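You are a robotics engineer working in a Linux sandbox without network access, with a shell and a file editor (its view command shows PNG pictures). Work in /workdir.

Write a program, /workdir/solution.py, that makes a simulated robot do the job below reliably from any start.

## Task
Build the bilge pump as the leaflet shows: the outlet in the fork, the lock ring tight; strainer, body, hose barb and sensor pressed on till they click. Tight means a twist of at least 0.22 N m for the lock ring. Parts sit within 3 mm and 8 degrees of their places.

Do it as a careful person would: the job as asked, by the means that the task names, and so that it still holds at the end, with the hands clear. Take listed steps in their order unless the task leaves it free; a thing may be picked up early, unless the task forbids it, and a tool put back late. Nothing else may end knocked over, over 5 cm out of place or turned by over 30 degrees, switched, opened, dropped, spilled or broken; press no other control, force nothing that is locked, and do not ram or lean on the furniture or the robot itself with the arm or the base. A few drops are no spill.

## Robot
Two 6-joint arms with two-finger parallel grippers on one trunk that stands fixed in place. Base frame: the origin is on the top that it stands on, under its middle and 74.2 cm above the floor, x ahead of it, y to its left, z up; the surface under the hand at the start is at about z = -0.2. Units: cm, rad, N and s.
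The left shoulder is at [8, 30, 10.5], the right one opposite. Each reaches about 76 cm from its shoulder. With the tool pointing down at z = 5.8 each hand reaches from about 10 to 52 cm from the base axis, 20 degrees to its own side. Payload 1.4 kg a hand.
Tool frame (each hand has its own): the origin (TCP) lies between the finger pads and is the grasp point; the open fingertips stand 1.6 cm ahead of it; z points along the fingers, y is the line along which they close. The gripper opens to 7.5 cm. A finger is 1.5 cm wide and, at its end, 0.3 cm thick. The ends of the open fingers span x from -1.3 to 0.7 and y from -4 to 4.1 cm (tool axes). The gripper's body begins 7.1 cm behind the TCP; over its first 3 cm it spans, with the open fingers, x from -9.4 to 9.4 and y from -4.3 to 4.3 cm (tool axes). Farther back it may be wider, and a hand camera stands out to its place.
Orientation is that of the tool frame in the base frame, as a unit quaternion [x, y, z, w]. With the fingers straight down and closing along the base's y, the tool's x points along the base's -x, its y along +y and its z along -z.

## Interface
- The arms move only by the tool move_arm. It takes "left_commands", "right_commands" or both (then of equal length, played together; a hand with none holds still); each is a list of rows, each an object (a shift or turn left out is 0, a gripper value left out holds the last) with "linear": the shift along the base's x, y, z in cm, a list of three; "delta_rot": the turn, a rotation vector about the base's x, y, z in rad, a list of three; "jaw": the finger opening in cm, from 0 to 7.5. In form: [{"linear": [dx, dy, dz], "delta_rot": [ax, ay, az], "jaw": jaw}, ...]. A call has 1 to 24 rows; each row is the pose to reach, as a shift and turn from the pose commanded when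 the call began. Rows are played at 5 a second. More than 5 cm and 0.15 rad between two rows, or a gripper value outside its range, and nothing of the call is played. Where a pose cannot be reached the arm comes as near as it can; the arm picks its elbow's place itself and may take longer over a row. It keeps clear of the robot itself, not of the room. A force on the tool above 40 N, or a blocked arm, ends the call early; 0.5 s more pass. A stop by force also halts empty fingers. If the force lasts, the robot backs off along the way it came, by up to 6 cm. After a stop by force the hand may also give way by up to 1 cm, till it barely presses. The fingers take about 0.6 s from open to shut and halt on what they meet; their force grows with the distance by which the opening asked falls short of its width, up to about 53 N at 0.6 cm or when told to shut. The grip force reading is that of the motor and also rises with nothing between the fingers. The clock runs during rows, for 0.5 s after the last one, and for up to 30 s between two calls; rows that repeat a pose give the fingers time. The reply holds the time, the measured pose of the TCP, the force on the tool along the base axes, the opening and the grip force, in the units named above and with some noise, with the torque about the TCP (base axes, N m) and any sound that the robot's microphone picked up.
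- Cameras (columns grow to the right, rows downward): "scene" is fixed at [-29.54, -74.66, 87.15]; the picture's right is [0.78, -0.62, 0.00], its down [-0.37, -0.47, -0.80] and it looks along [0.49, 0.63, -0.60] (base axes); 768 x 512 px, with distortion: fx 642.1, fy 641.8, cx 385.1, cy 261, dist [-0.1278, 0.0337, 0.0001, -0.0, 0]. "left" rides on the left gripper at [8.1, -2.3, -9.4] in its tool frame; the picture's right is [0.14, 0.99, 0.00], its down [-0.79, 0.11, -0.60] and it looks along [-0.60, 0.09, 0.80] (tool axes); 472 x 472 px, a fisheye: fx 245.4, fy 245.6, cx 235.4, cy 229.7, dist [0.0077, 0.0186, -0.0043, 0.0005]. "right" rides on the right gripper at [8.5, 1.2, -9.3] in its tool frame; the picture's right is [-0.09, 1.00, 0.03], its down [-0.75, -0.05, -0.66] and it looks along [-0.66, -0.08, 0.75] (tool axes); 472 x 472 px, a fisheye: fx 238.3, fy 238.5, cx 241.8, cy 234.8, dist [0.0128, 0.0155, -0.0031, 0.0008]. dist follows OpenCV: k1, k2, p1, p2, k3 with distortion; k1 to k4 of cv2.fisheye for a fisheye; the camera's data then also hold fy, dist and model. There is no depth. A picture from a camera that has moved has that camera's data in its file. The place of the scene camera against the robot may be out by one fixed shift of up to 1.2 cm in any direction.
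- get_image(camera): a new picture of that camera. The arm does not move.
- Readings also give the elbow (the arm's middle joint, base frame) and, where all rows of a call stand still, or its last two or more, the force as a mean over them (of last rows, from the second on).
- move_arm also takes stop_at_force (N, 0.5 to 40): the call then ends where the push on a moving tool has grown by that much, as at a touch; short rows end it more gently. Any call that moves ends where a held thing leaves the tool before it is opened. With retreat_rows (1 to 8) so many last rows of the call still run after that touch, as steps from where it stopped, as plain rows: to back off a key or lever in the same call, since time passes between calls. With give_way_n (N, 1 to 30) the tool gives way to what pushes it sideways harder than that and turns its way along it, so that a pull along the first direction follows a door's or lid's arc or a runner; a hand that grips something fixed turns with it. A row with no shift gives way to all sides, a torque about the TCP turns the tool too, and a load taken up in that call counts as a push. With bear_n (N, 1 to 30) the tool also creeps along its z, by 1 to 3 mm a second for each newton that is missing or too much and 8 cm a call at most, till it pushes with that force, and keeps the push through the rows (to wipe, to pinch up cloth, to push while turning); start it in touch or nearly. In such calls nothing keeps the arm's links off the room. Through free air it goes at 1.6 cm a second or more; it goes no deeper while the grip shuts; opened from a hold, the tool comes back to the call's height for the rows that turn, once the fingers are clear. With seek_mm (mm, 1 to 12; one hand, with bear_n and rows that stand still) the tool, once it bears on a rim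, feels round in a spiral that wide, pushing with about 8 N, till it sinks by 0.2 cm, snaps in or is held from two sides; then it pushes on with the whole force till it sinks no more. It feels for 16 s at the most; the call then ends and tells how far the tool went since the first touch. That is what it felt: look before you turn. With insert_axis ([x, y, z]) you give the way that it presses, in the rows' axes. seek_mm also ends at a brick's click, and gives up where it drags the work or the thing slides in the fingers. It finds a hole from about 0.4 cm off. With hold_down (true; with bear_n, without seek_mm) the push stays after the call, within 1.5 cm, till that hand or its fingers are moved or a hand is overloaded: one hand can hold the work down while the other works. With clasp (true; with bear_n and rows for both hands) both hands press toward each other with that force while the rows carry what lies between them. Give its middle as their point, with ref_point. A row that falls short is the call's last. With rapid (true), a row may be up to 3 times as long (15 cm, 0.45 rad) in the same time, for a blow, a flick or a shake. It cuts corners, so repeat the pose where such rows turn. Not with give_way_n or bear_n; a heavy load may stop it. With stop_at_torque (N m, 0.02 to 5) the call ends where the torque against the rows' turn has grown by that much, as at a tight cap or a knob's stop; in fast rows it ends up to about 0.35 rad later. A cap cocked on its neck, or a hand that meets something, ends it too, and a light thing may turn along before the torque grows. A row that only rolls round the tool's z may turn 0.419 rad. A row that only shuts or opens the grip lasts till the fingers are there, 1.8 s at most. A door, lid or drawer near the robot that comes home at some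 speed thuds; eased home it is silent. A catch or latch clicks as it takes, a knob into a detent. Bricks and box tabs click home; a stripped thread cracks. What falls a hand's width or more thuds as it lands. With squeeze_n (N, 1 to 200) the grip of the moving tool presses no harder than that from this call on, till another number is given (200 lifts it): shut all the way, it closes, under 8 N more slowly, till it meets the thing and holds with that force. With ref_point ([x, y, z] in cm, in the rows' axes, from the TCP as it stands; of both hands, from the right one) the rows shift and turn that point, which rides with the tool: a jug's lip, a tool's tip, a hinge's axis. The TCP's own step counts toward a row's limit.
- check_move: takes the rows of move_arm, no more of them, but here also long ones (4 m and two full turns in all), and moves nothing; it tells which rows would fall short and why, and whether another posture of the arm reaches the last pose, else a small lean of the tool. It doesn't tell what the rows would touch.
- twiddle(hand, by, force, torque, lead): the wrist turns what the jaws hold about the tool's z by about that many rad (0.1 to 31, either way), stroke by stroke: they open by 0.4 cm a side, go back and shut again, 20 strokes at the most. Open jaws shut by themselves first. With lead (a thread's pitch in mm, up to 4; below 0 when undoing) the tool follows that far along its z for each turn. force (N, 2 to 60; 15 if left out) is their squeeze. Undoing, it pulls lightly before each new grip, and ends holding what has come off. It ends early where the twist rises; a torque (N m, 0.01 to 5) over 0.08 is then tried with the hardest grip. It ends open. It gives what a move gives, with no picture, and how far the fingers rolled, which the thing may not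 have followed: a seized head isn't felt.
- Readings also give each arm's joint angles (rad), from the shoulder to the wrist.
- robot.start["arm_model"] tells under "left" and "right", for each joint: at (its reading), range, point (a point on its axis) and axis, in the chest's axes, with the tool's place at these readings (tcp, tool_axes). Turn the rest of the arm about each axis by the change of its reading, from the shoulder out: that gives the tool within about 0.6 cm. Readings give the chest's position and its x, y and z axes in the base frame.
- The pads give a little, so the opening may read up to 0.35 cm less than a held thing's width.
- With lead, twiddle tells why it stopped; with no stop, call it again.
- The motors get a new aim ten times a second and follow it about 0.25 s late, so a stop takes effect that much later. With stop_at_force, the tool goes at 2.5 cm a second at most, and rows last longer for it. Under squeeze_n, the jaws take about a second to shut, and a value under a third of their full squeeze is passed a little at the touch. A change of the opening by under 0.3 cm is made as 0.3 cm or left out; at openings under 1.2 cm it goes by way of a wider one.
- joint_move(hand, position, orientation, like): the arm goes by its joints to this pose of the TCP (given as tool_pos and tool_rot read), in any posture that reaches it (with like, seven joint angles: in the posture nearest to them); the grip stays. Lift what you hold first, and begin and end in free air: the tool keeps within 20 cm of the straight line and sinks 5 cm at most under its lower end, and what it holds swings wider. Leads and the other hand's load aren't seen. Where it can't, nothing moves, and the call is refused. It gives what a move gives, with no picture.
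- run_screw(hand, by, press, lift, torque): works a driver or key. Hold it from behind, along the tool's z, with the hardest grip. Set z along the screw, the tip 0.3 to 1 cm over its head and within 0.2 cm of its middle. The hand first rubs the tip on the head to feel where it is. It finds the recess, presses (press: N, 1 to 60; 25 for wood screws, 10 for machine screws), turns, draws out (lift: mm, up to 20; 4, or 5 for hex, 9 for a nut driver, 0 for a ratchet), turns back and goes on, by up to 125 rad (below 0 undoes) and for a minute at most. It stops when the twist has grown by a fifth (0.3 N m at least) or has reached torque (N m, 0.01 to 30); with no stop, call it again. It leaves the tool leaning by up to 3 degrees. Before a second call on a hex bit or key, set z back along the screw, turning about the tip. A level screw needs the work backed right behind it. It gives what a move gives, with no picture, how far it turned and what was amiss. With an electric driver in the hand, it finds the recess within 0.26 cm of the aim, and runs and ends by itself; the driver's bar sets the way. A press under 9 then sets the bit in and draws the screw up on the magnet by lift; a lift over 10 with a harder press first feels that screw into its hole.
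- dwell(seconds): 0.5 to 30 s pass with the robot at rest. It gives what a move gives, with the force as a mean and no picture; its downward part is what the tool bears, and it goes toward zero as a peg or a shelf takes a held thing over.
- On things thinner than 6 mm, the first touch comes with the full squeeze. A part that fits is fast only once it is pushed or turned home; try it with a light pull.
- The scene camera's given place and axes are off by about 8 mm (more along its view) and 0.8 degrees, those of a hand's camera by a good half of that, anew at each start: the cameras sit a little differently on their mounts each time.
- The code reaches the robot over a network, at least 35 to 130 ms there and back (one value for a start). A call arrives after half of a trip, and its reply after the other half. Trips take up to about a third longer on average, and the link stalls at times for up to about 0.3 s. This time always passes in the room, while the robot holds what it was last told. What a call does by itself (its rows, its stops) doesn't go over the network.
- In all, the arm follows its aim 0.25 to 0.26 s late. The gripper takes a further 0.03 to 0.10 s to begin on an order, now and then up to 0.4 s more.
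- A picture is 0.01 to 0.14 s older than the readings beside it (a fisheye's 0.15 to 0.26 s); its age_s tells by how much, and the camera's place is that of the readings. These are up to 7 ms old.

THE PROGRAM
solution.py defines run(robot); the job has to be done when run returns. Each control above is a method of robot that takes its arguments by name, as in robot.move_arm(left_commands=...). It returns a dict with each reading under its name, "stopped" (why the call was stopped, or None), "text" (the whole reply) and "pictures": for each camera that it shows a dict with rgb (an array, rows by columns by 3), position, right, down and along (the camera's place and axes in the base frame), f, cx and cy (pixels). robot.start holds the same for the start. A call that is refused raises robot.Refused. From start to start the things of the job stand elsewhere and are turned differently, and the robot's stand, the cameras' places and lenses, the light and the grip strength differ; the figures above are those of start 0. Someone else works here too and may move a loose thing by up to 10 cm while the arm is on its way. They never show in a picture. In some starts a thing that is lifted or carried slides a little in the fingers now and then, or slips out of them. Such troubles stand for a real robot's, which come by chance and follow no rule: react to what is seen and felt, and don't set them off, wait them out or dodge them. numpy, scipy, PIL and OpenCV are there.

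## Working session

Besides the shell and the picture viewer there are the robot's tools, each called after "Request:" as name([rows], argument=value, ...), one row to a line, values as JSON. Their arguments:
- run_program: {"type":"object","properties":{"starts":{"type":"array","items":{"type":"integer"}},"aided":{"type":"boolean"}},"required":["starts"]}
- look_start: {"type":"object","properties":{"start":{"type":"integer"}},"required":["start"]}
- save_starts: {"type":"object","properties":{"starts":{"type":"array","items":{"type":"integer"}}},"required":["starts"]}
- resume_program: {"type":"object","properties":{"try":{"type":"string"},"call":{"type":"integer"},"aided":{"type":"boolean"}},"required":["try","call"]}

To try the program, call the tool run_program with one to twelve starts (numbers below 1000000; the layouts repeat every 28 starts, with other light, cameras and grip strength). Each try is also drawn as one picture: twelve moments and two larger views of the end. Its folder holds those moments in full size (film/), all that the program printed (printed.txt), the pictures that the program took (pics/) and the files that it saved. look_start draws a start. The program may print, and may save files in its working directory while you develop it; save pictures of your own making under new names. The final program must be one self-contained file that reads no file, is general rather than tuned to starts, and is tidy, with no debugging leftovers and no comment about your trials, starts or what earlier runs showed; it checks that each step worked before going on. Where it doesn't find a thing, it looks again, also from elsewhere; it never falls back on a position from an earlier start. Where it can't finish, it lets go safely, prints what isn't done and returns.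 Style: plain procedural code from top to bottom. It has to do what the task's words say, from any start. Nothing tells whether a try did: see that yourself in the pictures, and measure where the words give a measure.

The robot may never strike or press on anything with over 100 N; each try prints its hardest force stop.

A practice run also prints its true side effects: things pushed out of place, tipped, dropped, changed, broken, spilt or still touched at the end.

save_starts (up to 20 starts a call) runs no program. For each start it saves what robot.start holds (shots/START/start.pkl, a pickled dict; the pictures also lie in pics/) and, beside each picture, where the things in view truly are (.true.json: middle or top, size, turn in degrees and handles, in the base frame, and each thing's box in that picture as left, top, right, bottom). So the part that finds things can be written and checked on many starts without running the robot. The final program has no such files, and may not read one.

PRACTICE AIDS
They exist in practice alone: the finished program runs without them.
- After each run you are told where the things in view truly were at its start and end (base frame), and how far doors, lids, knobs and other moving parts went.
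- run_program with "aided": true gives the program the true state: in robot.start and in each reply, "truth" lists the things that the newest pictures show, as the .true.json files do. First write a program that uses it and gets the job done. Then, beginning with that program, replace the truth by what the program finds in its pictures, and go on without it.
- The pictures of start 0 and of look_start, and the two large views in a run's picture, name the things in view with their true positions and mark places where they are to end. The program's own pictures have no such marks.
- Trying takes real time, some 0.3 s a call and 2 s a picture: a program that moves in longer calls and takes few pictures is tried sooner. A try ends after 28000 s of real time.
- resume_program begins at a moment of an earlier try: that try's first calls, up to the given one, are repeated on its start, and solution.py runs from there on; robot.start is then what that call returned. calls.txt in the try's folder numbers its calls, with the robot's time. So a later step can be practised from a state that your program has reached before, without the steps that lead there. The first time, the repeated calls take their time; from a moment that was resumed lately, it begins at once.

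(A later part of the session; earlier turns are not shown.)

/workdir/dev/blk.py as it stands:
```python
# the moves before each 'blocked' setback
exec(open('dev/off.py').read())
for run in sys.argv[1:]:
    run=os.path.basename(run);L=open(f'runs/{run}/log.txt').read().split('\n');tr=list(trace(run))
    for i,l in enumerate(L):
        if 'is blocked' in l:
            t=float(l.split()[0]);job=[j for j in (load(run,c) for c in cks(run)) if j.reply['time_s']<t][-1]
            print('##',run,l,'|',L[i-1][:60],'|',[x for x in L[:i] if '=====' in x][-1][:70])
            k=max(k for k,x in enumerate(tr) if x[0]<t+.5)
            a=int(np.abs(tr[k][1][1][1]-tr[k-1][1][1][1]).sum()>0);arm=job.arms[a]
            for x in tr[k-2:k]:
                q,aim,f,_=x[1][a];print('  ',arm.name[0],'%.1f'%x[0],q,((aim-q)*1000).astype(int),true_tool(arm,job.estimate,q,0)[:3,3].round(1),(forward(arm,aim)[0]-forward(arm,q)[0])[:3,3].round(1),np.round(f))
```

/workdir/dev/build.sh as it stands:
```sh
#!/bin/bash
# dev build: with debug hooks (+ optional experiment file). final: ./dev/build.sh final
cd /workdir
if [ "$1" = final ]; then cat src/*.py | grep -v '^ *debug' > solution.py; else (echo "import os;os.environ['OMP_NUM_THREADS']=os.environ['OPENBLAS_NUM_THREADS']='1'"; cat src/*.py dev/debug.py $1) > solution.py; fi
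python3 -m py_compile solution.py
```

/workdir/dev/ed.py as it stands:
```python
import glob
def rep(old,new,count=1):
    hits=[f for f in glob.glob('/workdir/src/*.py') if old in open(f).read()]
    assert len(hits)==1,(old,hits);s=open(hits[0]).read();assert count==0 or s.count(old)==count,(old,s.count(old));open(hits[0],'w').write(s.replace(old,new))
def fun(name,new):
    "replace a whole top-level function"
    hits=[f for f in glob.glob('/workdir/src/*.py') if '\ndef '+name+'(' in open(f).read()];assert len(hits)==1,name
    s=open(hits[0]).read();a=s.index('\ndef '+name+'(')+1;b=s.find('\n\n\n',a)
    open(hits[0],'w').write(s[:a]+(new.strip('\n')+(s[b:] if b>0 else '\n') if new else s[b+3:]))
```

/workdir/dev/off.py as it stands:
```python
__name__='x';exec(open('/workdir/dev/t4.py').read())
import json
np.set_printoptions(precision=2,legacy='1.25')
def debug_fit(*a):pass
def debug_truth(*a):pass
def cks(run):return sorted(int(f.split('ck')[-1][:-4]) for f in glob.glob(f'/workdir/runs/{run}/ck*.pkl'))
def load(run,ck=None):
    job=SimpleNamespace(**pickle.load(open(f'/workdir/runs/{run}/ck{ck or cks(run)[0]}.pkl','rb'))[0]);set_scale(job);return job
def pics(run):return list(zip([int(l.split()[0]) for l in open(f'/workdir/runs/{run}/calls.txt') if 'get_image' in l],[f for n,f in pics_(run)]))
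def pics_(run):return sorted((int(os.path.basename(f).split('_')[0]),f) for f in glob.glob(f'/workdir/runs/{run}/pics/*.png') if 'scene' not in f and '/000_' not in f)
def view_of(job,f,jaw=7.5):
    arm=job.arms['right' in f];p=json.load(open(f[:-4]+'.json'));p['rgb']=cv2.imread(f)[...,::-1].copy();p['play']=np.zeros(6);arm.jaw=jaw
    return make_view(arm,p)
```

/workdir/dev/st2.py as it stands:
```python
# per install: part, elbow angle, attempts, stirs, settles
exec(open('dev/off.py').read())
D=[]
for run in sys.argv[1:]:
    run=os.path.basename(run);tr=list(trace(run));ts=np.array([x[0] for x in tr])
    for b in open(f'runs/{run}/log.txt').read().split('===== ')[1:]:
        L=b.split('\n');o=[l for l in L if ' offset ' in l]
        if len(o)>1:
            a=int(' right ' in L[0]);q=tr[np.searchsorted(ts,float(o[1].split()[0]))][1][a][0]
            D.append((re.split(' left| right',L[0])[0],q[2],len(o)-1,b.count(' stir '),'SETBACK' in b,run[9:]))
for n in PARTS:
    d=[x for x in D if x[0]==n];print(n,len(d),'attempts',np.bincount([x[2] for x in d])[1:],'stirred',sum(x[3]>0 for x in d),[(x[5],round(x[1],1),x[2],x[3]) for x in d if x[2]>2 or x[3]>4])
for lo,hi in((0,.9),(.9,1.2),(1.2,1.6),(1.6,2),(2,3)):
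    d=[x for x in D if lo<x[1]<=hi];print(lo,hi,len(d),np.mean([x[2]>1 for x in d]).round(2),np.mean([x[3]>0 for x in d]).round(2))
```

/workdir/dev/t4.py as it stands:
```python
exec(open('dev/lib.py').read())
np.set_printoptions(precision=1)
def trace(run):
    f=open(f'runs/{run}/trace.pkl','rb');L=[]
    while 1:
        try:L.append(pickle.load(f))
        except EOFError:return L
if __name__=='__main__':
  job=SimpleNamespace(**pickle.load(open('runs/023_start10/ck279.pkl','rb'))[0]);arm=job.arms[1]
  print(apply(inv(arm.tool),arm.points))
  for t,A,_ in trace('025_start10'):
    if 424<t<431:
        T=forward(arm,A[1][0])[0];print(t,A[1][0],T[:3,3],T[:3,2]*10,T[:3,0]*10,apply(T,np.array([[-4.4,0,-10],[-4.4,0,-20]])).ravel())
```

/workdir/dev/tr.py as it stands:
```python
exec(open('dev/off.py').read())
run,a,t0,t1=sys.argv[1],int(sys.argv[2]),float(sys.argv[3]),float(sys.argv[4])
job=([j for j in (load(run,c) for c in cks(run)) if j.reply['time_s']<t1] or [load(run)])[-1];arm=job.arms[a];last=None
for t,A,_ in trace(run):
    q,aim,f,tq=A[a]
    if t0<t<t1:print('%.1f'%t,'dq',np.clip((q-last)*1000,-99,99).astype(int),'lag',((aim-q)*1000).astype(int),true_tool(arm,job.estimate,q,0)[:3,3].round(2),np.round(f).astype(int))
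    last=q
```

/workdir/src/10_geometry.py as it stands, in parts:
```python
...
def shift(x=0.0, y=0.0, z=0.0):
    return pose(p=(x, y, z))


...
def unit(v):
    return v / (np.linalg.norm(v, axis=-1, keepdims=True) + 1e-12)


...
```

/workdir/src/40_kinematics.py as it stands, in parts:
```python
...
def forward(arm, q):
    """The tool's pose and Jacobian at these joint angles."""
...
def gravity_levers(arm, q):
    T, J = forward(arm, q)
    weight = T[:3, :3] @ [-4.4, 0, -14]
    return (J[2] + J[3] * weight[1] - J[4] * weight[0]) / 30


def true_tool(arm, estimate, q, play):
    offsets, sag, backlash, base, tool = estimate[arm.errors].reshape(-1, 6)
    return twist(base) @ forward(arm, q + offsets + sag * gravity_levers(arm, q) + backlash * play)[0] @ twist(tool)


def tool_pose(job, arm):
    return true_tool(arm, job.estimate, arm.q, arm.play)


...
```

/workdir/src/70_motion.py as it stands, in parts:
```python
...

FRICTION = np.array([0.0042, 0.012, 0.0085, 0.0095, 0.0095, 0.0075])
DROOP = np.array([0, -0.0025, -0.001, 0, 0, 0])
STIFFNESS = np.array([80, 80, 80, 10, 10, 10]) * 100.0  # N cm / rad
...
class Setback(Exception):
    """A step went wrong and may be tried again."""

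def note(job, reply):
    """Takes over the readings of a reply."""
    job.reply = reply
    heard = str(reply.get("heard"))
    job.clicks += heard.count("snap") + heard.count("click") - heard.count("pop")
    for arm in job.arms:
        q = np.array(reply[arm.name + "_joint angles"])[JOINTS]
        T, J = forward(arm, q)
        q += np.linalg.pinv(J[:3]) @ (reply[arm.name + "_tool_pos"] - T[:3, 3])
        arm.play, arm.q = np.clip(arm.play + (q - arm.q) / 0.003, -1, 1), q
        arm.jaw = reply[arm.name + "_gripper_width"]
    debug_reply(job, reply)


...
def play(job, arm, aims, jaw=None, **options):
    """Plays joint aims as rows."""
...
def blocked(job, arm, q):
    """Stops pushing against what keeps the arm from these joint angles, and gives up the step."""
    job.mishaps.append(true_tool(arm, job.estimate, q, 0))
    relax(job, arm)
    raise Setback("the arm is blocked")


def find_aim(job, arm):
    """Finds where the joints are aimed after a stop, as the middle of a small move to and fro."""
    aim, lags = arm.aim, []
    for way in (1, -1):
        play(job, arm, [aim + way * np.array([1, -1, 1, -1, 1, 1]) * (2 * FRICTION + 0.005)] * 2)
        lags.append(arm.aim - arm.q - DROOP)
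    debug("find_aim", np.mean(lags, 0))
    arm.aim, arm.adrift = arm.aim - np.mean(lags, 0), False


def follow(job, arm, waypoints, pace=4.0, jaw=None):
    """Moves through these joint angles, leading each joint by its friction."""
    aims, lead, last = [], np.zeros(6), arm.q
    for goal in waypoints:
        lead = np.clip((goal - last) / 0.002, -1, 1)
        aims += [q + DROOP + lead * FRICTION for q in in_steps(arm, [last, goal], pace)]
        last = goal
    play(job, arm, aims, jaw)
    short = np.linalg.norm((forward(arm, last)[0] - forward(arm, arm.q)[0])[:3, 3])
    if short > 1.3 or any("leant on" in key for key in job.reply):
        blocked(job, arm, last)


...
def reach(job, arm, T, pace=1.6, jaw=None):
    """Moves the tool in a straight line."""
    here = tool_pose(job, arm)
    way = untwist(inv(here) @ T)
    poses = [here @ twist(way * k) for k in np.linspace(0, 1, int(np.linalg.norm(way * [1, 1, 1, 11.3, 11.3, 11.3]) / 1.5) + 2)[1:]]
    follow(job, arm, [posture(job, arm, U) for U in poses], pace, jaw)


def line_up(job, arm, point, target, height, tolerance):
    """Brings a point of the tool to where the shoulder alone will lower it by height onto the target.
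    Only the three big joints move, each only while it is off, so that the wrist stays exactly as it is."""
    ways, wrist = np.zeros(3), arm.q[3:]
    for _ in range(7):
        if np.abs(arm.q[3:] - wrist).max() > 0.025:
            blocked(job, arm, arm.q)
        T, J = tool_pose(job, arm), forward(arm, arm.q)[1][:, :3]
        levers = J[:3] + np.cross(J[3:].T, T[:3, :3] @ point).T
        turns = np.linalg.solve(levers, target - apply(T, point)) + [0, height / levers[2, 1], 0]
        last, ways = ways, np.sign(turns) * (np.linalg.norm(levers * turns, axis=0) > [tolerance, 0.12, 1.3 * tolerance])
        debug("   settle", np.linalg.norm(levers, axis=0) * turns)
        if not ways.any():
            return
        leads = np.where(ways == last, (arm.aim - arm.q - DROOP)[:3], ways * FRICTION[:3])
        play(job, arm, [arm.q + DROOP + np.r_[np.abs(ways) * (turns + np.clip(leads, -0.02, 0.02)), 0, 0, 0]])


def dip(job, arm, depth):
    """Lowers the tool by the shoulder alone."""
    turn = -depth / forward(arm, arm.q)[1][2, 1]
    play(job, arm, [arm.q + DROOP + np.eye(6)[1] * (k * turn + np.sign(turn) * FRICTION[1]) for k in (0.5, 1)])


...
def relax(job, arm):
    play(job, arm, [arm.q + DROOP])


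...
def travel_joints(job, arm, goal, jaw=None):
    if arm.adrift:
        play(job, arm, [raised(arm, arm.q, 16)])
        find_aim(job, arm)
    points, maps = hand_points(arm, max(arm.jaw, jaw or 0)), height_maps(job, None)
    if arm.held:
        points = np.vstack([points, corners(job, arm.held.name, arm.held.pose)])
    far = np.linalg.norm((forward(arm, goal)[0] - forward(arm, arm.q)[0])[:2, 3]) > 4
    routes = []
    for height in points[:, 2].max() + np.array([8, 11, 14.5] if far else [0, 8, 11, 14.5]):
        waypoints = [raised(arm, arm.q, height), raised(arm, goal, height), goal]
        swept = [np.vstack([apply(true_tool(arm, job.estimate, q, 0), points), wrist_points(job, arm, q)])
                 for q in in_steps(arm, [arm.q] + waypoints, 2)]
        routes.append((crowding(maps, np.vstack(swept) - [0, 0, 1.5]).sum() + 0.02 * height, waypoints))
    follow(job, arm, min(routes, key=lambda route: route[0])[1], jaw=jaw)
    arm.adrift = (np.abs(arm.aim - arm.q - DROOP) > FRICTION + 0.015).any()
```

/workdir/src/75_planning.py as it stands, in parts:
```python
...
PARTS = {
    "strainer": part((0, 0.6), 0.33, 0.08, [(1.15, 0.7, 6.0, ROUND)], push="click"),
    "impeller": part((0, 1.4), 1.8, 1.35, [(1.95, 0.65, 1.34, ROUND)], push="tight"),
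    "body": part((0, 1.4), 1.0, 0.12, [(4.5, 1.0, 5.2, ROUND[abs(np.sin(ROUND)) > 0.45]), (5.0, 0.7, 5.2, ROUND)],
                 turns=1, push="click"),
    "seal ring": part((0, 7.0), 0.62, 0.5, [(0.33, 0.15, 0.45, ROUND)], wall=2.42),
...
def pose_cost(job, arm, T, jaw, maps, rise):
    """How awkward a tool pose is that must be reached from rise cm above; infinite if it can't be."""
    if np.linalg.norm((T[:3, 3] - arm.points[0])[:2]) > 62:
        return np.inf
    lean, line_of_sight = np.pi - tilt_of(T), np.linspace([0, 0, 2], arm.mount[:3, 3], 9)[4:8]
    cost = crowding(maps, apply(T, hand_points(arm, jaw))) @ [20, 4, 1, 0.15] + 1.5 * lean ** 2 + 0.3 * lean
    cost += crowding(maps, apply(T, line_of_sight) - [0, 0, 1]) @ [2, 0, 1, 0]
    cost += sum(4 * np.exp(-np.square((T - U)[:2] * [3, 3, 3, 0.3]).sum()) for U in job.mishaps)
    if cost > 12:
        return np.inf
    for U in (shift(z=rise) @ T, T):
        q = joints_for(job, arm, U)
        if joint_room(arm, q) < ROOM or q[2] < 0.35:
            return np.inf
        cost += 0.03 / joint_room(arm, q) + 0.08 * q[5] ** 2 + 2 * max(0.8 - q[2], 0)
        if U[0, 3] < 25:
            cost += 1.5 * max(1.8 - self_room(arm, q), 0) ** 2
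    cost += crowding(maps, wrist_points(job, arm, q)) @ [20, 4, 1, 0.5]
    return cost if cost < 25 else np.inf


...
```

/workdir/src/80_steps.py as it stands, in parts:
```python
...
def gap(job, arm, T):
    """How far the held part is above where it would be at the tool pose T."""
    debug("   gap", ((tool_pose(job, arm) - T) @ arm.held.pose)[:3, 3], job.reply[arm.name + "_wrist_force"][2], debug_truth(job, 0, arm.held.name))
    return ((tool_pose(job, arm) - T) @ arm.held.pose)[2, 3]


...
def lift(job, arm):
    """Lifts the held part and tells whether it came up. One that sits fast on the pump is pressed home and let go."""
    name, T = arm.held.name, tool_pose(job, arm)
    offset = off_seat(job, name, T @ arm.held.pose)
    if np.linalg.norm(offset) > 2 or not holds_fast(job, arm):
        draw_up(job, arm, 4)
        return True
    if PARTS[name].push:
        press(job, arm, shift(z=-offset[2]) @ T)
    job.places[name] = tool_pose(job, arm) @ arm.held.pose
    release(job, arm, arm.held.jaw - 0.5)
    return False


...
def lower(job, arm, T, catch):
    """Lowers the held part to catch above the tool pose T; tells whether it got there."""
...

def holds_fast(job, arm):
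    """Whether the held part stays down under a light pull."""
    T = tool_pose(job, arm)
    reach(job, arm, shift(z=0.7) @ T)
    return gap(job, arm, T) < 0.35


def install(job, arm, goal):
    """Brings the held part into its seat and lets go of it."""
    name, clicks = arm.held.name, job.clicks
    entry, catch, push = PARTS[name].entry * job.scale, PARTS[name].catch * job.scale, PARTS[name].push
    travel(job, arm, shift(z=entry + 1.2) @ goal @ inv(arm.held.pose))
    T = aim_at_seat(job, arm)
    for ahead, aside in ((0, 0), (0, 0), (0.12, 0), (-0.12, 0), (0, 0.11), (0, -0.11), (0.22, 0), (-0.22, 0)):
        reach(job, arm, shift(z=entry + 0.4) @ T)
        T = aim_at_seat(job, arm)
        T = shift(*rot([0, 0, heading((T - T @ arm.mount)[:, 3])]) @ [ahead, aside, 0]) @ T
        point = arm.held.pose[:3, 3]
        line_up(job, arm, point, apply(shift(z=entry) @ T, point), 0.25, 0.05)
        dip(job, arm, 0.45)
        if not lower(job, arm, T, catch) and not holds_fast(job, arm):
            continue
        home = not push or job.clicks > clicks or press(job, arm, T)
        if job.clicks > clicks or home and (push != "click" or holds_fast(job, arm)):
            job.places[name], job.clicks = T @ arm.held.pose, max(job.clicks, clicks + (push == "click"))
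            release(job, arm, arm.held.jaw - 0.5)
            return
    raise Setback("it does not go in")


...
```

```bash
cd /workdir && cat > tmp/e.py <<'E'
exec(open('dev/ed.py').read())
rep('''        if np.abs(arm.q[3:] - wrist).max() > 0.025:
            blocked(job, arm, arm.q)
''','')
rep('''        leads = np.where(ways == last, (arm.aim - arm.q - DROOP)[:3], ways * FRICTION[:3])
        play(job, arm, [arm.q + DROOP + np.r_[np.abs(ways) * (turns + np.clip(leads, -0.02, 0.02)), 0, 0, 0]])
''','''        leads = np.where(ways == last, (arm.aim - arm.q - DROOP)[:3], ways * friction(arm, arm.q)[:3])
        play(job, arm, [np.r_[arm.q[:3] + np.abs(ways) * (turns + np.clip(leads, -0.022, 0.022)), wrist] + DROOP] * 2)
''')
fun('blocked','')
rep('''        blocked(job, arm, last)
''','''        job.mishaps.append(true_tool(arm, job.estimate, last, 0))
        relax(job, arm)
        raise Setback("the arm is blocked")
''')
rep('''def note(job, reply):''','''def friction(arm, q):
    """The lead that each joint needs; the shoulder's grows with its load."""
    return FRICTION + [0, 0.0075, 0, 0, 0, 0] * np.abs(gravity_levers(arm, q))


def note(job, reply):''')
rep('FRICTION = np.array([0.0042, 0.012, 0.0085,','FRICTION = np.array([0.0042, 0.0045, 0.009,')
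rep('DROOP = np.array([0, -0.0025, -0.001,','DROOP = np.array([0, -0.0025, -0.0015,')
rep('(2 * FRICTION + 0.005)','(2 * friction(arm, aim) + 0.005)')
rep('lead * FRICTION for q','lead * friction(arm, q) for q')
rep('np.sign(turn) * FRICTION[1]','np.sign(turn) * friction(arm, arm.q)[1]')
rep('> FRICTION + 0.015','> friction(arm, arm.q) + 0.015')
rep('2 * max(0.8 - q[2], 0)','4 * max(0.95 - q[2], 0)')
fun('holds_fast','''
def holds_fast(job, arm):
    """Whether the held part stays down under a light pull."""
    T, give = tool_pose(job, arm), (forward(arm, arm.q)[1][2] ** 2 / STIFFNESS).sum()
    reach(job, arm, shift(z=np.clip(4 * give, 0.7, 1.6)) @ T)
    return gap(job, arm, T) < 0.35
''')
rep('''        if not lower(job, arm, T, catch) and not holds_fast(job, arm):
''','''        if not lower(job, arm, T, catch) and not ((push or name == "lock ring") and holds_fast(job, arm)):
''')
E
python3 tmp/e.py; grep -n "FRICTION\|blocked" src/*.py | cut -c1-140; export OMP_NUM_THREADS=1; (python3 dev/b1.py runs/031* runs/026* > tmp/o1 & python3 dev/b1.py runs/030* runs/028* > tmp/o2; wait); cat tmp/o1 tmp/o2 | grep -v '\[\]$'; dev/build.sh
```

```text
src/70_motion.py:4:FRICTION = np.array([0.0042, 0.0045, 0.009, 0.0095, 0.0095, 0.0075])
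src/70_motion.py:16:    return FRICTION + [0, 0.0075, 0, 0, 0, 0] * np.abs(gravity_levers(arm, q))
src/70_motion.py:96:        raise Setback("the arm is blocked")
src/80_steps.py:347:    return (arm.side * (arm.q[5] - arm.aim[5]) - FRICTION[5]) * STIFFNESS[5] / 100
031_start65 17.0s [('body', 0.2, -0.02, 0.0, [0.26, 0.12, 0.09])]
031_start83 17.9s [('body', 0.9, -0.01, 0.0, [0.27, 0.13, 0.12])]
```

Request:
run_program(starts=[86,87,92,94,97,98,100,102,103,105,106,107], aided=true)

```text
start 86: the program ran to its end; ended at 637 s after 516 calls; force stops 0; side effects: none; picture: runs/032_start86/film.png
truly, at the start (base frame, cm): impeller middle [34.7, 29.0, 0.5], turned -162.0 degrees; seal ring middle [35.2, -18.3, -0.4], turned -49.0 degrees; motor cartridge middle [23.1, -26.7, 2.4], turned 56.0 degrees; non-return insert middle [41.5, -19.8, 0.5], turned -44.0 degrees; strainer base middle [42.5, 18.5, 0.5], turned 168.0 degrees; pump body middle [18.2, -5.7, 2.2], turned 61.0 degrees; lock ring middle [24.1, 22.7, 0.3], turned -25.0 degrees; hose barb middle [49.1, -27.4, 0.7], turned -62.0 degrees; water level sensor middle [46.4, -6.9, 1.0], turned -100.0 degrees; red plug middle [35.9, -38.1, 0.1], turned -125.0 degrees; red lead middle [24.5, -42.4, -0.4]; red plug middle [32.5, -54.0, 0.1], turned -116.0 degrees; blue plug middle [33.0, -56.2, 0.1], turned -92.0 degrees; leaflet middle [65.4, 5.0, 13.0], turned -87.0 degrees
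truly, at the end (base frame, cm): motor cartridge middle [34.1, 2.8, 7.8], turned 113.0 degrees; strainer base middle [34.1, 2.8, 1.1], turned 106.0 degrees; pump body middle [34.1, 0.8, 3.6], turned -90.0 degrees; lock ring middle [34.1, 2.8, 6.4], turned -140.0 degrees; hose barb middle [34.0, -2.6, 6.5], turned 71.0 degrees; water level sensor middle [34.1, -9.3, 1.6], turned -90.0 degrees; red lead middle [24.5, -42.4, -0.4]; red plug middle [35.9, -38.1, 0.1], turned -125.0 degrees; red plug middle [32.5, -54.0, 0.1], turned -116.0 degrees; blue plug middle [33.0, -56.2, 0.1], turned -92.0 degrees
The pump is built.

start 87: the program ran to its end; ended at 627 s after 488 calls; force stops 0; side effects: none; picture: runs/032_start87/film.png
truly, at the start (base frame, cm): impeller middle [43.8, 18.6, 1.0], turned 23.0 degrees; seal ring middle [18.3, 6.0, 0.1], turned -169.0 degrees; motor cartridge middle [22.6, -29.7, 2.9], turned 64.0 degrees; non-return insert middle [45.8, -5.8, 0.9], turned -128.0 degrees; strainer base middle [46.2, 3.9, 1.0], turned -89.0 degrees; pump body middle [35.2, 22.8, 2.7], turned -136.0 degrees; lock ring middle [19.4, 15.8, 0.7], turned -2.0 degrees; hose barb middle [31.2, -16.1, 1.2], turned 2.0 degrees; water level sensor middle [40.8, -20.1, 1.5], turned -63.0 degrees; red plug middle [33.2, -36.9, 0.6], turned -95.0 degrees; red lead middle [23.5, -44.9, 0.1]; red plug middle [34.1, -56.8, 0.6], turned -120.0 degrees; blue plug middle [27.3, -56.4, 0.5], turned -101.0 degrees; leaflet middle [66.3, -3.4, 12.4], turned -90.0 degrees
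truly, at the end (base frame, cm): motor cartridge middle [34.0, 3.0, 8.3], turned 58.0 degrees; strainer base middle [33.9, 3.1, 1.6], turned -121.0 degrees; pump body middle [33.8, 1.0, 4.1], turned -93.0 degrees; lock ring middle [33.9, 3.1, 7.0], turned 92.0 degrees; hose barb middle [33.6, -2.4, 7.0], turned 11.0 degrees; water level sensor middle [33.4, -9.1, 2.1], turned -93.0 degrees; red plug middle [33.2, -36.9, 0.6], turned -95.0 degrees; red lead middle [23.5, -44.9, 0.1]; blue plug middle [27.3, -56.4, 0.5], turned -101.0 degrees; red plug middle [34.1, -56.8, 0.6], turned -120.0 degrees
The pump is built.

start 92: the program ran to its end; ended at 664 s after 533 calls; force stops 0; side effects: none; picture: runs/032_start92/film.png
truly, at the start (base frame, cm): impeller middle [49.7, 14.3, 0.9], turned -24.0 degrees; seal ring middle [23.1, -1.6, -0.1], turned -97.0 degrees; motor cartridge middle [21.1, 8.1, 2.7], turned -99.0 degrees; non-return insert middle [26.9, -13.9, 0.8], turned -140.0 degrees; strainer base middle [42.1, -21.2, 0.9], turned -126.0 degrees; pump body middle [42.9, 30.2, 2.5], turned 91.0 degrees; lock ring middle [26.4, 32.9, 0.6], turned 93.0 degrees; hose barb middle [43.3, 8.1, 1.0], turned 165.0 degrees; water level sensor middle [26.5, -27.3, 1.3], turned 81.0 degrees; red plug middle [31.9, -35.5, 0.4], turned -86.0 degrees; red plug middle [30.6, -41.1, 0.4], turned -37.0 degrees; blue plug middle [33.6, -49.9, 0.4], turned -115.0 degrees; red lead middle [22.0, -42.2, -0.1]; leaflet middle [66.6, 3.8, 13.8], turned -94.0 degrees
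truly, at the end (base frame, cm): motor cartridge middle [36.3, 10.6, 8.0], turned -78.0 degrees; strainer base middle [36.3, 10.5, 1.4], turned -90.0 degrees; pump body middle [36.1, 8.6, 3.8], turned -97.0 degrees; lock ring middle [36.3, 10.5, 6.7], turned -61.0 degrees; hose barb middle [35.6, 5.3, 6.7], turned 2.0 degrees; water level sensor middle [34.9, -1.3, 1.9], turned 84.0 degrees; red plug middle [31.9, -35.5, 0.4], turned -86.0 degrees; red plug middle [30.6, -41.1, 0.4], turned -37.0 degrees; red lead middle [22.0, -42.2, -0.1]; blue plug middle [33.6, -49.9, 0.4], turned -115.0 degrees
The sensor: it is no longer where it was
The pump is built.

start 94: the program ran to its end; ended at 568 s after 451 calls; force stops 0; side effects: none; picture: runs/032_start94/film.png
truly, at the start (base frame, cm): impeller middle [13.8, 10.8, 1.1], turned -84.0 degrees; seal ring middle [48.1, 12.5, 0.1], turned -55.0 degrees; motor cartridge middle [16.9, -1.8, 2.9], turned 166.0 degrees; non-return insert middle [37.8, -7.8, 1.0], turned 103.0 degrees; strainer base middle [42.6, -13.5, 1.1], turned 90.0 degrees; pump body middle [37.1, 24.6, 2.7], turned -14.0 degrees; lock ring middle [27.2, 24.4, 0.8], turned -107.0 degrees; hose barb middle [37.0, -23.6, 1.2], turned 157.0 degrees; water level sensor middle [19.7, -15.0, 1.5], turned -60.0 degrees; red plug middle [38.0, -29.5, 0.6], turned -83.0 degrees; red plug middle [33.3, -41.7, 0.6], turned -126.0 degrees; red lead middle [25.5, -34.2, 0.1]; blue plug middle [34.5, -54.5, 0.6], turned -145.0 degrees; leaflet middle [64.3, 8.1, 13.5], turned -87.0 degrees
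truly, at the end (base frame, cm): motor cartridge middle [31.2, 11.5, 8.3], turned -164.0 degrees; strainer base middle [31.1, 11.6, 1.6], turned 123.0 degrees; pump body middle [31.2, 9.5, 4.1], turned -88.0 degrees; lock ring middle [31.1, 11.6, 7.0], turned -87.0 degrees; hose barb middle [31.4, 6.1, 7.0], turned -10.0 degrees; water level sensor middle [31.8, -0.5, 2.1], turned -87.0 degrees; red lead middle [25.5, -34.2, 0.1]; red plug middle [33.3, -41.7, 0.6], turned -126.0 degrees; red plug middle [38.0, -29.5, 0.6], turned -83.0 degrees; blue plug middle [34.5, -54.5, 0.6], turned -145.0 degrees
The pump is built.

start 97: the program ran to its end; ended at 693 s after 561 calls; force stops 0; side effects: none; picture: runs/032_start97/film.png
truly, at the start (base frame, cm): impeller middle [41.4, -24.2, 1.0], turned -147.0 degrees; motor cartridge middle [26.6, -25.1, 2.9], turned 103.0 degrees; non-return insert middle [18.7, 8.0, 0.9], turned 22.0 degrees; strainer base middle [26.0, 28.1, 1.0], turned 30.0 degrees; pump body middle [38.8, 15.7, 2.7], turned 132.0 degrees; lock ring middle [46.9, 3.7, 0.7], turned 95.0 degrees; hose barb middle [23.6, -2.5, 1.2], turned -166.0 degrees; water level sensor middle [12.1, 1.8, 1.5], turned 1.0 degrees; red plug middle [41.9, -37.6, 0.5], turned -120.0 degrees; red lead middle [31.9, -41.9, 0.0]; red plug middle [42.6, -47.4, 0.5], turned -78.0 degrees; blue plug middle [40.3, -59.3, 0.5], turned -66.0 degrees; leaflet middle [66.3, -2.1, 12.5], turned -78.0 degrees
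truly, at the end (base frame, cm): motor cartridge middle [33.6, 4.5, 8.6], turned 134.0 degrees; strainer base middle [33.6, 4.5, 1.6], turned -51.0 degrees; pump body middle [33.8, 2.4, 4.2], turned -85.0 degrees; lock ring middle [33.7, 4.5, 7.2], turned -11.0 degrees; hose barb middle [34.1, -1.1, 7.2], turned 17.0 degrees; water level sensor middle [34.9, -8.0, 2.1], turned -83.0 degrees; red lead middle [31.9, -41.9, 0.0]; red plug middle [41.9, -37.6, 0.5], turned -120.0 degrees; red plug middle [42.6, -47.4, 0.5], turned -78.0 degrees; blue plug middle [40.3, -59.3, 0.5], turned -66.0 degrees
The hose barb: it has moved
The pump is built.

start 98: the program ran to its end; ended at 648 s after 525 calls; force stops 0; side effects: none; picture: runs/032_start98/film.png
truly, at the start (base frame, cm): impeller middle [47.3, 1.1, 0.8], turned -66.0 degrees; seal ring middle [43.3, -5.4, -0.1], turned -132.0 degrees; motor cartridge middle [21.6, -14.9, 2.6], turned 135.0 degrees; non-return insert middle [52.7, -11.8, 0.7], turned -41.0 degrees; strainer base middle [36.1, -12.0, 0.8], turned -97.0 degrees; pump body middle [48.0, 36.5, 2.4], turned 22.0 degrees; lock ring middle [46.0, 13.2, 0.6], turned -91.0 degrees; hose barb middle [25.8, 3.4, 1.0], turned -147.0 degrees; water level sensor middle [26.1, 16.7, 1.3], turned 175.0 degrees; red plug middle [34.3, -29.3, 0.4], turned -101.0 degrees; red plug middle [38.7, -38.0, 0.4], turned -84.0 degrees; red lead middle [26.0, -34.1, -0.1]; blue plug middle [34.0, -52.5, 0.4], turned -70.0 degrees; leaflet middle [68.0, 12.9, 13.4], turned -89.0 degrees
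truly, at the end (base frame, cm): motor cartridge middle [35.7, 13.6, 7.9], turned 148.0 degrees; strainer base middle [35.7, 13.6, 1.4], turned -98.0 degrees; pump body middle [35.6, 11.6, 3.8], turned -92.0 degrees; lock ring middle [35.7, 13.6, 6.6], turned 171.0 degrees; hose barb middle [35.5, 8.3, 6.6], turned -20.0 degrees; water level sensor middle [35.5, 1.8, 1.9], turned -91.0 degrees; red lead middle [26.0, -34.1, -0.1]; red plug middle [34.3, -29.3, 0.4], turned -101.0 degrees; red plug middle [38.7, -38.0, 0.4], turned -84.0 degrees; blue plug middle [34.0, -52.5, 0.4], turned -70.0 degrees
The impeller: the arm is blocked
The pump is built.

start 100: the program ran to its end; ended at 658 s after 546 calls; force stops 0; side effects: none; picture: runs/032_start100/film.png
truly, at the start (base frame, cm): impeller middle [36.9, -9.6, 0.5], turned -4.0 degrees; seal ring middle [44.3, 28.6, -0.5], turned 138.0 degrees; motor cartridge middle [12.3, -12.0, 2.3], turned 38.0 degrees; non-return insert middle [48.8, 1.5, 0.4], turned -53.0 degrees; strainer base middle [31.1, 33.5, 0.5], turned 169.0 degrees; pump body middle [14.6, 7.5, 2.1], turned 171.0 degrees; lock ring middle [47.7, 12.4, 0.2], turned 89.0 degrees; hose barb middle [30.7, -22.9, 0.6], turned -23.0 degrees; water level sensor middle [47.9, -15.9, 0.9], turned -119.0 degrees; red plug middle [35.9, -34.4, 0.0], turned -73.0 degrees; red plug middle [35.9, -39.7, 0.0], turned -44.0 degrees; blue plug middle [38.0, -45.7, 0.0], turned -75.0 degrees; red lead middle [26.5, -41.6, -0.5]; leaflet middle [67.7, 7.3, 12.3], turned -90.0 degrees
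truly, at the end (base frame, cm): motor cartridge middle [34.0, 13.3, 7.8], turned 81.0 degrees; strainer base middle [34.0, 13.3, 1.1], turned 79.0 degrees; pump body middle [34.0, 11.2, 3.5], turned -91.0 degrees; lock ring middle [34.1, 13.3, 6.5], turned 75.0 degrees; hose barb middle [34.0, 7.8, 6.5], turned -7.0 degrees; water level sensor middle [34.0, 1.0, 1.5], turned -90.0 degrees; red lead middle [26.5, -41.6, -0.5]; red plug middle [35.9, -34.4, 0.0], turned -73.0 degrees; red plug middle [35.9, -39.7, 0.0], turned -44.0 degrees; blue plug middle [38.0, -45.7, 0.0], turned -75.0 degrees
The pump is built.

start 102: the program ran to its end; ended at 643 s after 504 calls; force stops 0; side effects: none; picture: runs/032_start102/film.png
truly, at the start (base frame, cm): impeller middle [42.7, -34.9, 0.4], turned 81.0 degrees; seal ring middle [36.4, -25.0, -0.5], turned -67.0 degrees; motor cartridge middle [36.7, 5.0, 2.2], turned -120.0 degrees; non-return insert middle [20.6, -8.0, 0.3], turned -88.0 degrees; strainer base middle [9.4, -6.9, 0.4], turned -61.0 degrees; pump body middle [32.8, 12.2, 2.0], turned 16.0 degrees; lock ring middle [17.8, -0.6, 0.2], turned -175.0 degrees; hose barb middle [39.4, -12.0, 0.6], turned -14.0 degrees; water level sensor middle [22.9, -24.5, 0.9], turned 76.0 degrees; red plug middle [33.0, -38.4, 0.0], turned -70.0 degrees; red plug middle [40.3, -52.9, 0.0], turned -59.0 degrees; red lead middle [27.2, -50.3, -0.5]; leaflet middle [56.6, 7.1, 13.5], turned -87.0 degrees; blue plug middle [31.2, -61.4, 0.0], turned -90.0 degrees
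truly, at the end (base frame, cm): motor cartridge middle [28.5, 1.4, 7.4], turned -133.0 degrees; strainer base middle [28.5, 1.4, 1.0], turned -56.0 degrees; pump body middle [28.7, -0.6, 3.3], turned -85.0 degrees; lock ring middle [28.5, 1.4, 6.1], turned -73.0 degrees; hose barb middle [28.9, -3.8, 6.1], turned 60.0 degrees; water level sensor middle [29.7, -10.2, 1.5], turned 96.0 degrees; red plug middle [33.0, -38.4, 0.0], turned -70.0 degrees; red lead middle [27.2, -50.3, -0.5]; red plug middle [40.3, -52.9, 0.0], turned -59.0 degrees; blue plug middle [31.2, -61.4, 0.0], turned -90.0 degrees; leaflet middle [56.6, 7.1, 13.5], turned -87.0 degrees
The pump is built.

start 103: the program ran to its end; ended at 598 s after 498 calls; force stops 0; side effects: none; picture: runs/032_start103/film.png
truly, at the start (base frame, cm): impeller middle [17.4, -5.9, 1.1], turned 27.0 degrees; seal ring middle [14.7, 22.8, 0.1], turned 25.0 degrees; motor cartridge middle [28.4, -18.3, 2.9], turned -130.0 degrees; non-return insert middle [42.3, -26.1, 1.0], turned -36.0 degrees; strainer base middle [34.2, 19.7, 1.1], turned -155.0 degrees; pump body middle [23.8, 7.6, 2.7], turned -59.0 degrees; lock ring middle [53.2, 5.7, 0.8], turned -173.0 degrees; hose barb middle [25.3, -5.4, 1.2], turned 70.0 degrees; water level sensor middle [52.0, -17.1, 1.5], turned 43.0 degrees; red plug middle [39.2, -35.6, 0.6], turned -125.0 degrees; red lead middle [26.3, -39.3, 0.1]; red plug middle [33.9, -47.6, 0.6], turned -91.0 degrees; blue plug middle [30.4, -55.1, 0.6], turned -145.0 degrees; leaflet middle [68.9, -0.7, 13.4], turned -92.0 degrees
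truly, at the end (base frame, cm): motor cartridge middle [36.0, 4.6, 8.1], turned -105.0 degrees; strainer base middle [36.1, 4.6, 1.6], turned 143.0 degrees; pump body middle [36.0, 2.6, 4.0], turned -92.0 degrees; lock ring middle [36.1, 4.6, 6.8], turned -132.0 degrees; hose barb middle [35.9, -0.7, 6.8], turned 42.0 degrees; water level sensor middle [35.8, -7.2, 2.1], turned 89.0 degrees; red lead middle [26.3, -39.3, 0.1]; red plug middle [39.2, -35.6, 0.6], turned -125.0 degrees; red plug middle [33.9, -47.6, 0.6], turned -91.0 degrees; blue plug middle [30.4, -55.1, 0.6], turned -145.0 degrees
The pump is built.

start 105: the program ran to its end; ended at 665 s after 542 calls; force stops 0; side effects: none; picture: runs/032_start105/film.png
truly, at the start (base frame, cm): impeller middle [8.8, 9.7, 1.2], turned 0.0 degrees; seal ring middle [37.0, -13.2, 0.2], turned 176.0 degrees; motor cartridge middle [14.3, 4.6, 2.9], turned -99.0 degrees; non-return insert middle [0.6, -15.4, 1.1], turned -157.0 degrees; strainer base middle [25.3, 32.3, 1.2], turned -95.0 degrees; pump body middle [21.3, 19.9, 2.7], turned -91.0 degrees; lock ring middle [44.9, -21.8, 0.9], turned -2.0 degrees; water level sensor middle [27.7, -20.6, 1.6], turned -170.0 degrees; red plug middle [28.0, -32.6, 0.7], turned -63.0 degrees; red plug middle [36.1, -51.2, 0.7], turned -98.0 degrees; leaflet middle [55.4, 8.9, 13.6], turned -84.0 degrees; red lead middle [22.1, -44.4, 0.2]; blue plug middle [35.5, -58.5, 0.7], turned -61.0 degrees
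truly, at the end (base frame, cm): motor cartridge middle [24.6, 6.5, 8.1], turned -78.0 degrees; strainer base middle [24.6, 6.5, 1.7], turned 166.0 degrees; pump body middle [24.8, 4.5, 4.1], turned -84.0 degrees; lock ring middle [24.6, 6.5, 6.8], turned 101.0 degrees; hose barb middle [25.1, 1.3, 6.9], turned 58.0 degrees; water level sensor middle [25.9, -5.1, 2.2], turned 97.0 degrees; red plug middle [28.0, -32.6, 0.7], turned -63.0 degrees; red lead middle [22.1, -44.4, 0.2]; red plug middle [36.1, -51.2, 0.7], turned -98.0 degrees; blue plug middle [35.5, -58.5, 0.7], turned -61.0 degrees; leaflet middle [55.4, 8.9, 13.6], turned -84.0 degrees
The impeller: it has slid in the fingers
The insert: the arm fell short
Freeing the right hand: the arm is blocked
The insert: the arm is blocked
The pump is built.

start 106: the program ran to its end; ended at 762 s after 602 calls; force stops 0; side effects: none; picture: runs/032_start106/film.png
truly, at the start (base frame, cm): impeller middle [25.6, 21.2, 0.5], turned 84.0 degrees; seal ring middle [15.5, -3.3, -0.5], turned -153.0 degrees; motor cartridge middle [24.9, -6.1, 2.4], turned 64.0 degrees; non-return insert middle [42.0, 0.5, 0.4], turned 124.0 degrees; strainer base middle [43.0, 8.6, 0.5], turned 119.0 degrees; pump body middle [44.0, 22.3, 2.2], turned 147.0 degrees; lock ring middle [32.0, -18.7, 0.2], turned 80.0 degrees; hose barb middle [23.1, -29.3, 0.6], turned 108.0 degrees; red plug middle [35.8, -31.6, 0.0], turned -38.0 degrees; red plug middle [40.9, -46.1, 0.0], turned -41.0 degrees; red lead middle [30.8, -46.0, -0.5]; leaflet middle [66.3, -10.1, 12.0], turned -88.0 degrees; blue plug middle [38.2, -61.1, 0.0], turned -35.0 degrees
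truly, at the end (base frame, cm): motor cartridge middle [32.4, 6.4, 7.9], turned 81.0 degrees; strainer base middle [32.4, 6.4, 1.1], turned 91.0 degrees; pump body middle [32.5, 4.4, 3.6], turned -87.0 degrees; lock ring middle [32.4, 6.4, 6.5], turned -143.0 degrees; hose barb middle [32.7, 0.9, 6.5], turned -122.0 degrees; water level sensor middle [33.2, -5.8, 1.6], turned -87.0 degrees; red plug middle [35.8, -31.6, 0.0], turned -38.0 degrees; red lead middle [30.8, -46.0, -0.5]; red plug middle [40.9, -46.1, 0.0], turned -41.0 degrees; blue plug middle [38.2, -61.1, 0.0], turned -35.0 degrees
The seal ring: it does not sit as it should
The pump is built.

start 107: the program ran to its end; ended at 690 s after 555 calls; force stops 0; side effects: none; picture: runs/032_start107/film.png
truly, at the start (base frame, cm): impeller middle [40.4, -26.1, 0.7], turned 7.0 degrees; seal ring middle [31.7, 18.8, -0.2], turned 113.0 degrees; motor cartridge middle [33.7, -20.0, 2.5], turned 154.0 degrees; non-return insert middle [49.5, -9.5, 0.6], turned -140.0 degrees; strainer base middle [43.5, -17.3, 0.7], turned -51.0 degrees; pump body middle [16.3, 4.2, 2.3], turned -67.0 degrees; lock ring middle [43.2, 0.4, 0.5], turned -38.0 degrees; hose barb middle [22.2, -13.8, 0.9], turned 57.0 degrees; water level sensor middle [29.0, 30.4, 1.2], turned 151.0 degrees; red plug middle [32.4, -39.6, 0.3], turned -100.0 degrees; red plug middle [35.3, -47.8, 0.3], turned -88.0 degrees; red lead middle [23.3, -43.9, -0.2]; blue plug middle [41.0, -58.2, 0.3], turned -65.0 degrees; leaflet middle [61.9, 4.2, 13.2], turned -86.0 degrees
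truly, at the end (base frame, cm): motor cartridge middle [31.2, 3.7, 7.7], turned -175.0 degrees; strainer base middle [31.2, 3.7, 1.3], turned -18.0 degrees; pump body middle [31.4, 1.7, 3.6], turned -86.0 degrees; lock ring middle [31.2, 3.7, 6.4], turned 20.0 degrees; hose barb middle [31.6, -1.5, 6.4], turned -24.0 degrees; water level sensor middle [32.2, -7.9, 1.8], turned 95.0 degrees; red plug middle [32.4, -39.6, 0.3], turned -100.0 degrees; red lead middle [23.3, -43.9, -0.2]; red plug middle [35.3, -47.8, 0.3], turned -88.0 degrees; blue plug middle [41.0, -58.2, 0.3], turned -65.0 degrees
The seal ring: there is no way to take it
The lock ring: there is no way to take it
The pump is built.
```

```bash
cd /workdir; cp -r src tmp/src_032; cat > dev/chk.py <<'E'
# last true places of all parts against their seats (aided runs), in mm: sideways, height; tilt
exec(open('dev/off.py').read())
SC=pickle.load(open('dev/scales.pkl','rb'));H={'strainer':1.88,'impeller':2.75,'body':4.4,'seal ring':7.3,'cartridge':8.8,'lock ring':7.4,'insert':6.65,'hose barb':7.4,'sensor':2.4}
for run in sys.argv[1:]:
    run=os.path.basename(run);s=int(run.split('start')[1]);k=SC[s%28]*.97
    tr={TN[n]:t for n,t in list(trace(run))[-1][2].items() if n in TN};z=pickle.load(open(f'shots/{s%28}/th.pkl','rb'))['impeller']['foot_top_z'][0]
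    c=np.array(tr['strainer'][0][:2]);d=unit(np.array(tr['sensor'][0][:2])-c);o=[]
    for n in PARTS:
        x=2.1 if n=='body' else PARTS[n].seat[0]
        o.append('%s %.0f,%+.0f%s'%(n[:4],10*np.linalg.norm(tr[n][0][:2]-c-d*x*k),10*(tr[n][0][2]-z-H[n]*k),',t%d'%tr[n][2] if tr[n][2] else ''))
    L=open(f'runs/{run}/log.txt').read();tw=re.findall(r'turn (\S+) (\S+) (\S+)',L)[-1]
    print(s,' | '.join(o),'snaps',L.count("'heard', 'snap"),tw)
E
OMP_NUM_THREADS=1 python3 dev/chk.py runs/031* runs/032*; OMP_NUM_THREADS=1 python3 dev/blk.py runs/032*; for r in 105 106 107; do echo "--- $r"; grep "SETBACK\|>>\|unreach\|None [0-9i]" runs/032_start$r/log.txt | grep -v "'snap')]" | cut -c1-230; done
```

```text
56 stra 0,-0 | impe 0,-0 | body 1,-0 | seal 0,+0 | cart 0,+1 | lock 0,+0 | inse 1,-1 | hose 1,+0 | sens 0,+0 snaps 4 ('14.53', '0.586', '0.61')
61 stra 0,+0 | impe 1,-1 | body 1,-0 | seal 1,-0 | cart 1,-0 | lock 0,-0 | inse 1,-0 | hose 1,-0 | sens 2,+1 snaps 4 ('12.043', '0.698', '0.6')
65 stra 0,+1 | impe 0,-0 | body 1,+0 | seal 0,+0 | cart 1,+1 | lock 0,+0 | inse 1,-1 | hose 1,+0 | sens 0,-0 snaps 4 ('10.668', '0.514', '0.6')
67 stra 0,+0 | impe 1,-1 | body 1,-0 | seal 1,-0 | cart 0,-0 | lock 0,+0 | inse 2,-0 | hose 1,+0 | sens 1,+1 snaps 4 ('10.799', '0.571', '0.55')
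68 stra 0,+0 | impe 0,+0 | body 1,+1 | seal 0,+1 | cart 0,+1 | lock 0,+1 | inse 1,-0 | hose 1,+1 | sens 0,+1 snaps 4 ('12.435', '0.581', '0.58')
71 stra 0,-0 | impe 0,-0 | body 39,-0 | seal 0,-0 | cart 1,+0 | lock 0,-0 | inse 103,-1 | hose 103,-0 | sens 113,-6 snaps 3 ('12.763', '0.667', '0.62')
73 stra 0,-0 | impe 0,-0 | body 0,-0 | seal 1,+0 | cart 1,-0 | lock 0,+0 | inse 1,-1 | hose 1,+0 | sens 1,+0 snaps 4 ('14.399', '0.569', '0.72')
81 stra 0,-0 | impe 0,-0 | body 0,-0 | seal 1,+0 | cart 1,+1 | lock 0,+0 | inse 1,-1 | hose 1,+0 | sens 0,+0 snaps 4 ('15.577', '0.66', '0.57')
82 stra 0,-0 | impe 0,-1,t1 | body 1,-0 | seal 0,-1 | cart 1,-0 | lock 0,-1 | inse 1,-1 | hose 1,-1 | sens 1,-1 snaps 4 ('13.352', '0.53', '0.67')
83 stra 0,+1 | impe 0,+0,t1 | body 0,+0 | seal 0,+0 | cart 0,+1 | lock 0,+0 | inse 1,-0 | hose 1,+1 | sens 0,+1 snaps 4 ('12.632', '0.789', '0.72')
100 stra 0,+1 | impe 1,+0,t3 | body 0,-0 | seal 1,+0 | cart 0,-0 | lock 1,+0 | inse 0,-0 | hose 0,+0 | sens 0,-1 snaps 4 ('13.483', '0.68', '0.7')
102 stra 0,+1 | impe 1,+0 | body 1,+0 | seal 0,+0 | cart 0,+0 | lock 0,+0 | inse 1,+0 | hose 1,+0 | sens 0,+1 snaps 4 ('10.996', '0.551', '0.58')
103 stra 0,+0 | impe 0,+0 | body 1,+1 | seal 0,+0 | cart 1,+0 | lock 0,+0 | inse 2,+0 | hose 1,+0 | sens 0,+0 snaps 4 ('10.93', '0.569', '0.44')
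105 stra 0,+1 | impe 0,+1 | body 1,+1 | seal 0,+0 | cart 0,+1 | lock 0,+0 | inse 1,+0 | hose 1,+1 | sens 0,+1 snaps 4 ('11.912', '0.57', '0.73')
106 stra 0,+1 | impe 0,+0 | body 1,+1 | seal 0,+0 | cart 0,+1 | lock 0,+0 | inse 1,-0 | hose 1,+0 | sens 1,+0 snaps 4 ('11.126', '0.535', '0.54')
107 stra 0,+1 | impe 0,+1 | body 1,+0 | seal 0,+0 | cart 0,+1 | lock 0,+0 | inse 1,+0 | hose 1,+0 | sens 0,+1 snaps 4 ('12.305', '0.693', '0.63')
86 stra 0,-0 | impe 0,-1,t1 | body 0,+1 | seal 0,+1 | cart 0,+0 | lock 0,-0 | inse 1,-0 | hose 1,+1 | sens 0,-0 snaps 4 ('13.941', '0.52', '0.49')
87 stra 0,-0 | impe 0,-1 | body 1,+0 | seal 1,+0 | cart 1,-0 | lock 0,+0 | inse 1,-0 | hose 1,+0 | sens 0,-0 snaps 4 ('11.519', '0.589', '0.58')
92 stra 0,+0 | impe 0,-0 | body 1,+0 | seal 0,+1 | cart 1,+1 | lock 0,+1 | inse 1,-0 | hose 1,+1 | sens 0,+0 snaps 4 ('15.315', '0.698', '0.64')
94 stra 0,-0 | impe 0,-1 | body 1,+0 | seal 1,+0 | cart 1,-0 | lock 0,+0 | inse 0,-0 | hose 1,+0 | sens 1,-0 snaps 4 ('11.126', '0.546', '0.41')
97 stra 0,+0 | impe 1,+1,t1 | body 0,+1 | seal 1,+1 | cart 0,+1 | lock 1,+1 | inse 1,+1 | hose 1,+1 | sens 0,+0 snaps 4 ('13.679', '0.718', '0.55')
98 stra 0,+0 | impe 0,+0,t1 | body 1,+0 | seal 0,+0 | cart 0,-0 | lock 0,+0 | inse 1,+0 | hose 1,+0 | sens 1,+0 snaps 4 ('14.137', '0.544', '0.86')
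## 032_start105 490 SETBACK insert the arm is blocked | 489    >> [('the right forearm leant on something, up to 17  | 460 ===== insert right 0.892 [  0.966 -15.348  -0.108] None
   r 483.9 [ 2.01 -0.3   2.29  1.18  1.53 -0.6 ] [  0 -17  -6  16   0  -2] [  0.9 -15.    6.9] [ 0.1 -0.1  0.4] [ 2.  2. -3.]
   r 489.1 [0.92 0.54 1.24 1.41 1.53 0.54] [  0   8   1 -18   3   3] [25.6  1.4  9.8] [ 0.3  0.3 -0.4] [-5. -5. -2.]
## 032_start98 156 SETBACK impeller the arm is blocked | 155    gap [-0.493  0.214  0.43 ] 2.7 ('TRUE', [35.7, 13.6,  | 110 ===== impeller left 0.771 [47.362  1.759 -0.476] None
   l 154.7 [ 0.52  0.12  2.04  0.59  1.56 -0.02] [ -1  -5  12 -28   7   2] [35.2 14.3  3.8] [ 0.3 -0.  -0. ] [ 1. -2.  3.]
   l 155.7 [0.52 0.13 2.02 0.62 1.58 0.02] [  0 -29 -44  38  12   9] [35.3 14.3  4.2] [ 0.6 -0.1  2. ] [ -2.   1. -14.]
--- 105
119 SETBACK impeller it has slid in the fingers
440 unreachable [  0.875 -15.501   2.869] [ 1.809 -0.448  2.534  0.947  1.664  0.762] right hand would fall short: row 14, 15, 16, 17 (row 14: the arm would meet the robot's body; short by 1.3 cm and 0.0 rad; no clear posture reac
440 unreachable [  0.875 -15.193   2.869] [1.663 0.755 1.119 1.122 1.628 0.605] left hand would fall short: row 12, 13, 14 (row 12: the arm would meet the other arm; short by 3.1 cm and 0.035 rad; another posture of the arm reache
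447    >> [('left hand out of reach, approached as far as the arm can', 'row 24 (row 24: the arm would meet the other arm; short by 0.8 cm and 0.017 rad)'), ('the left forearm leant on something, up to 6 N', '')]
447 SETBACK insert the arm fell short
448    >> [('the right upper arm leant on something, up to 6 N', '')]
449    >> [('the right upper arm leant on something, up to 6 N', '')]
450    >> [('the right upper arm leant on something, up to 6 N', '')]
489    >> [('the right forearm leant on something, up to 17 N', '')]
490 SETBACK insert the arm is blocked
--- 106
324 SETBACK seal ring it does not sit as it should
--- 107
188 ===== seal ring None inf [31.832 19.228 -0.821] None
188 SETBACK seal ring there is no way to take it
281 ===== lock ring None inf [43.391  0.18  -0.98 ] None
281 SETBACK lock ring there is no way to take it
```

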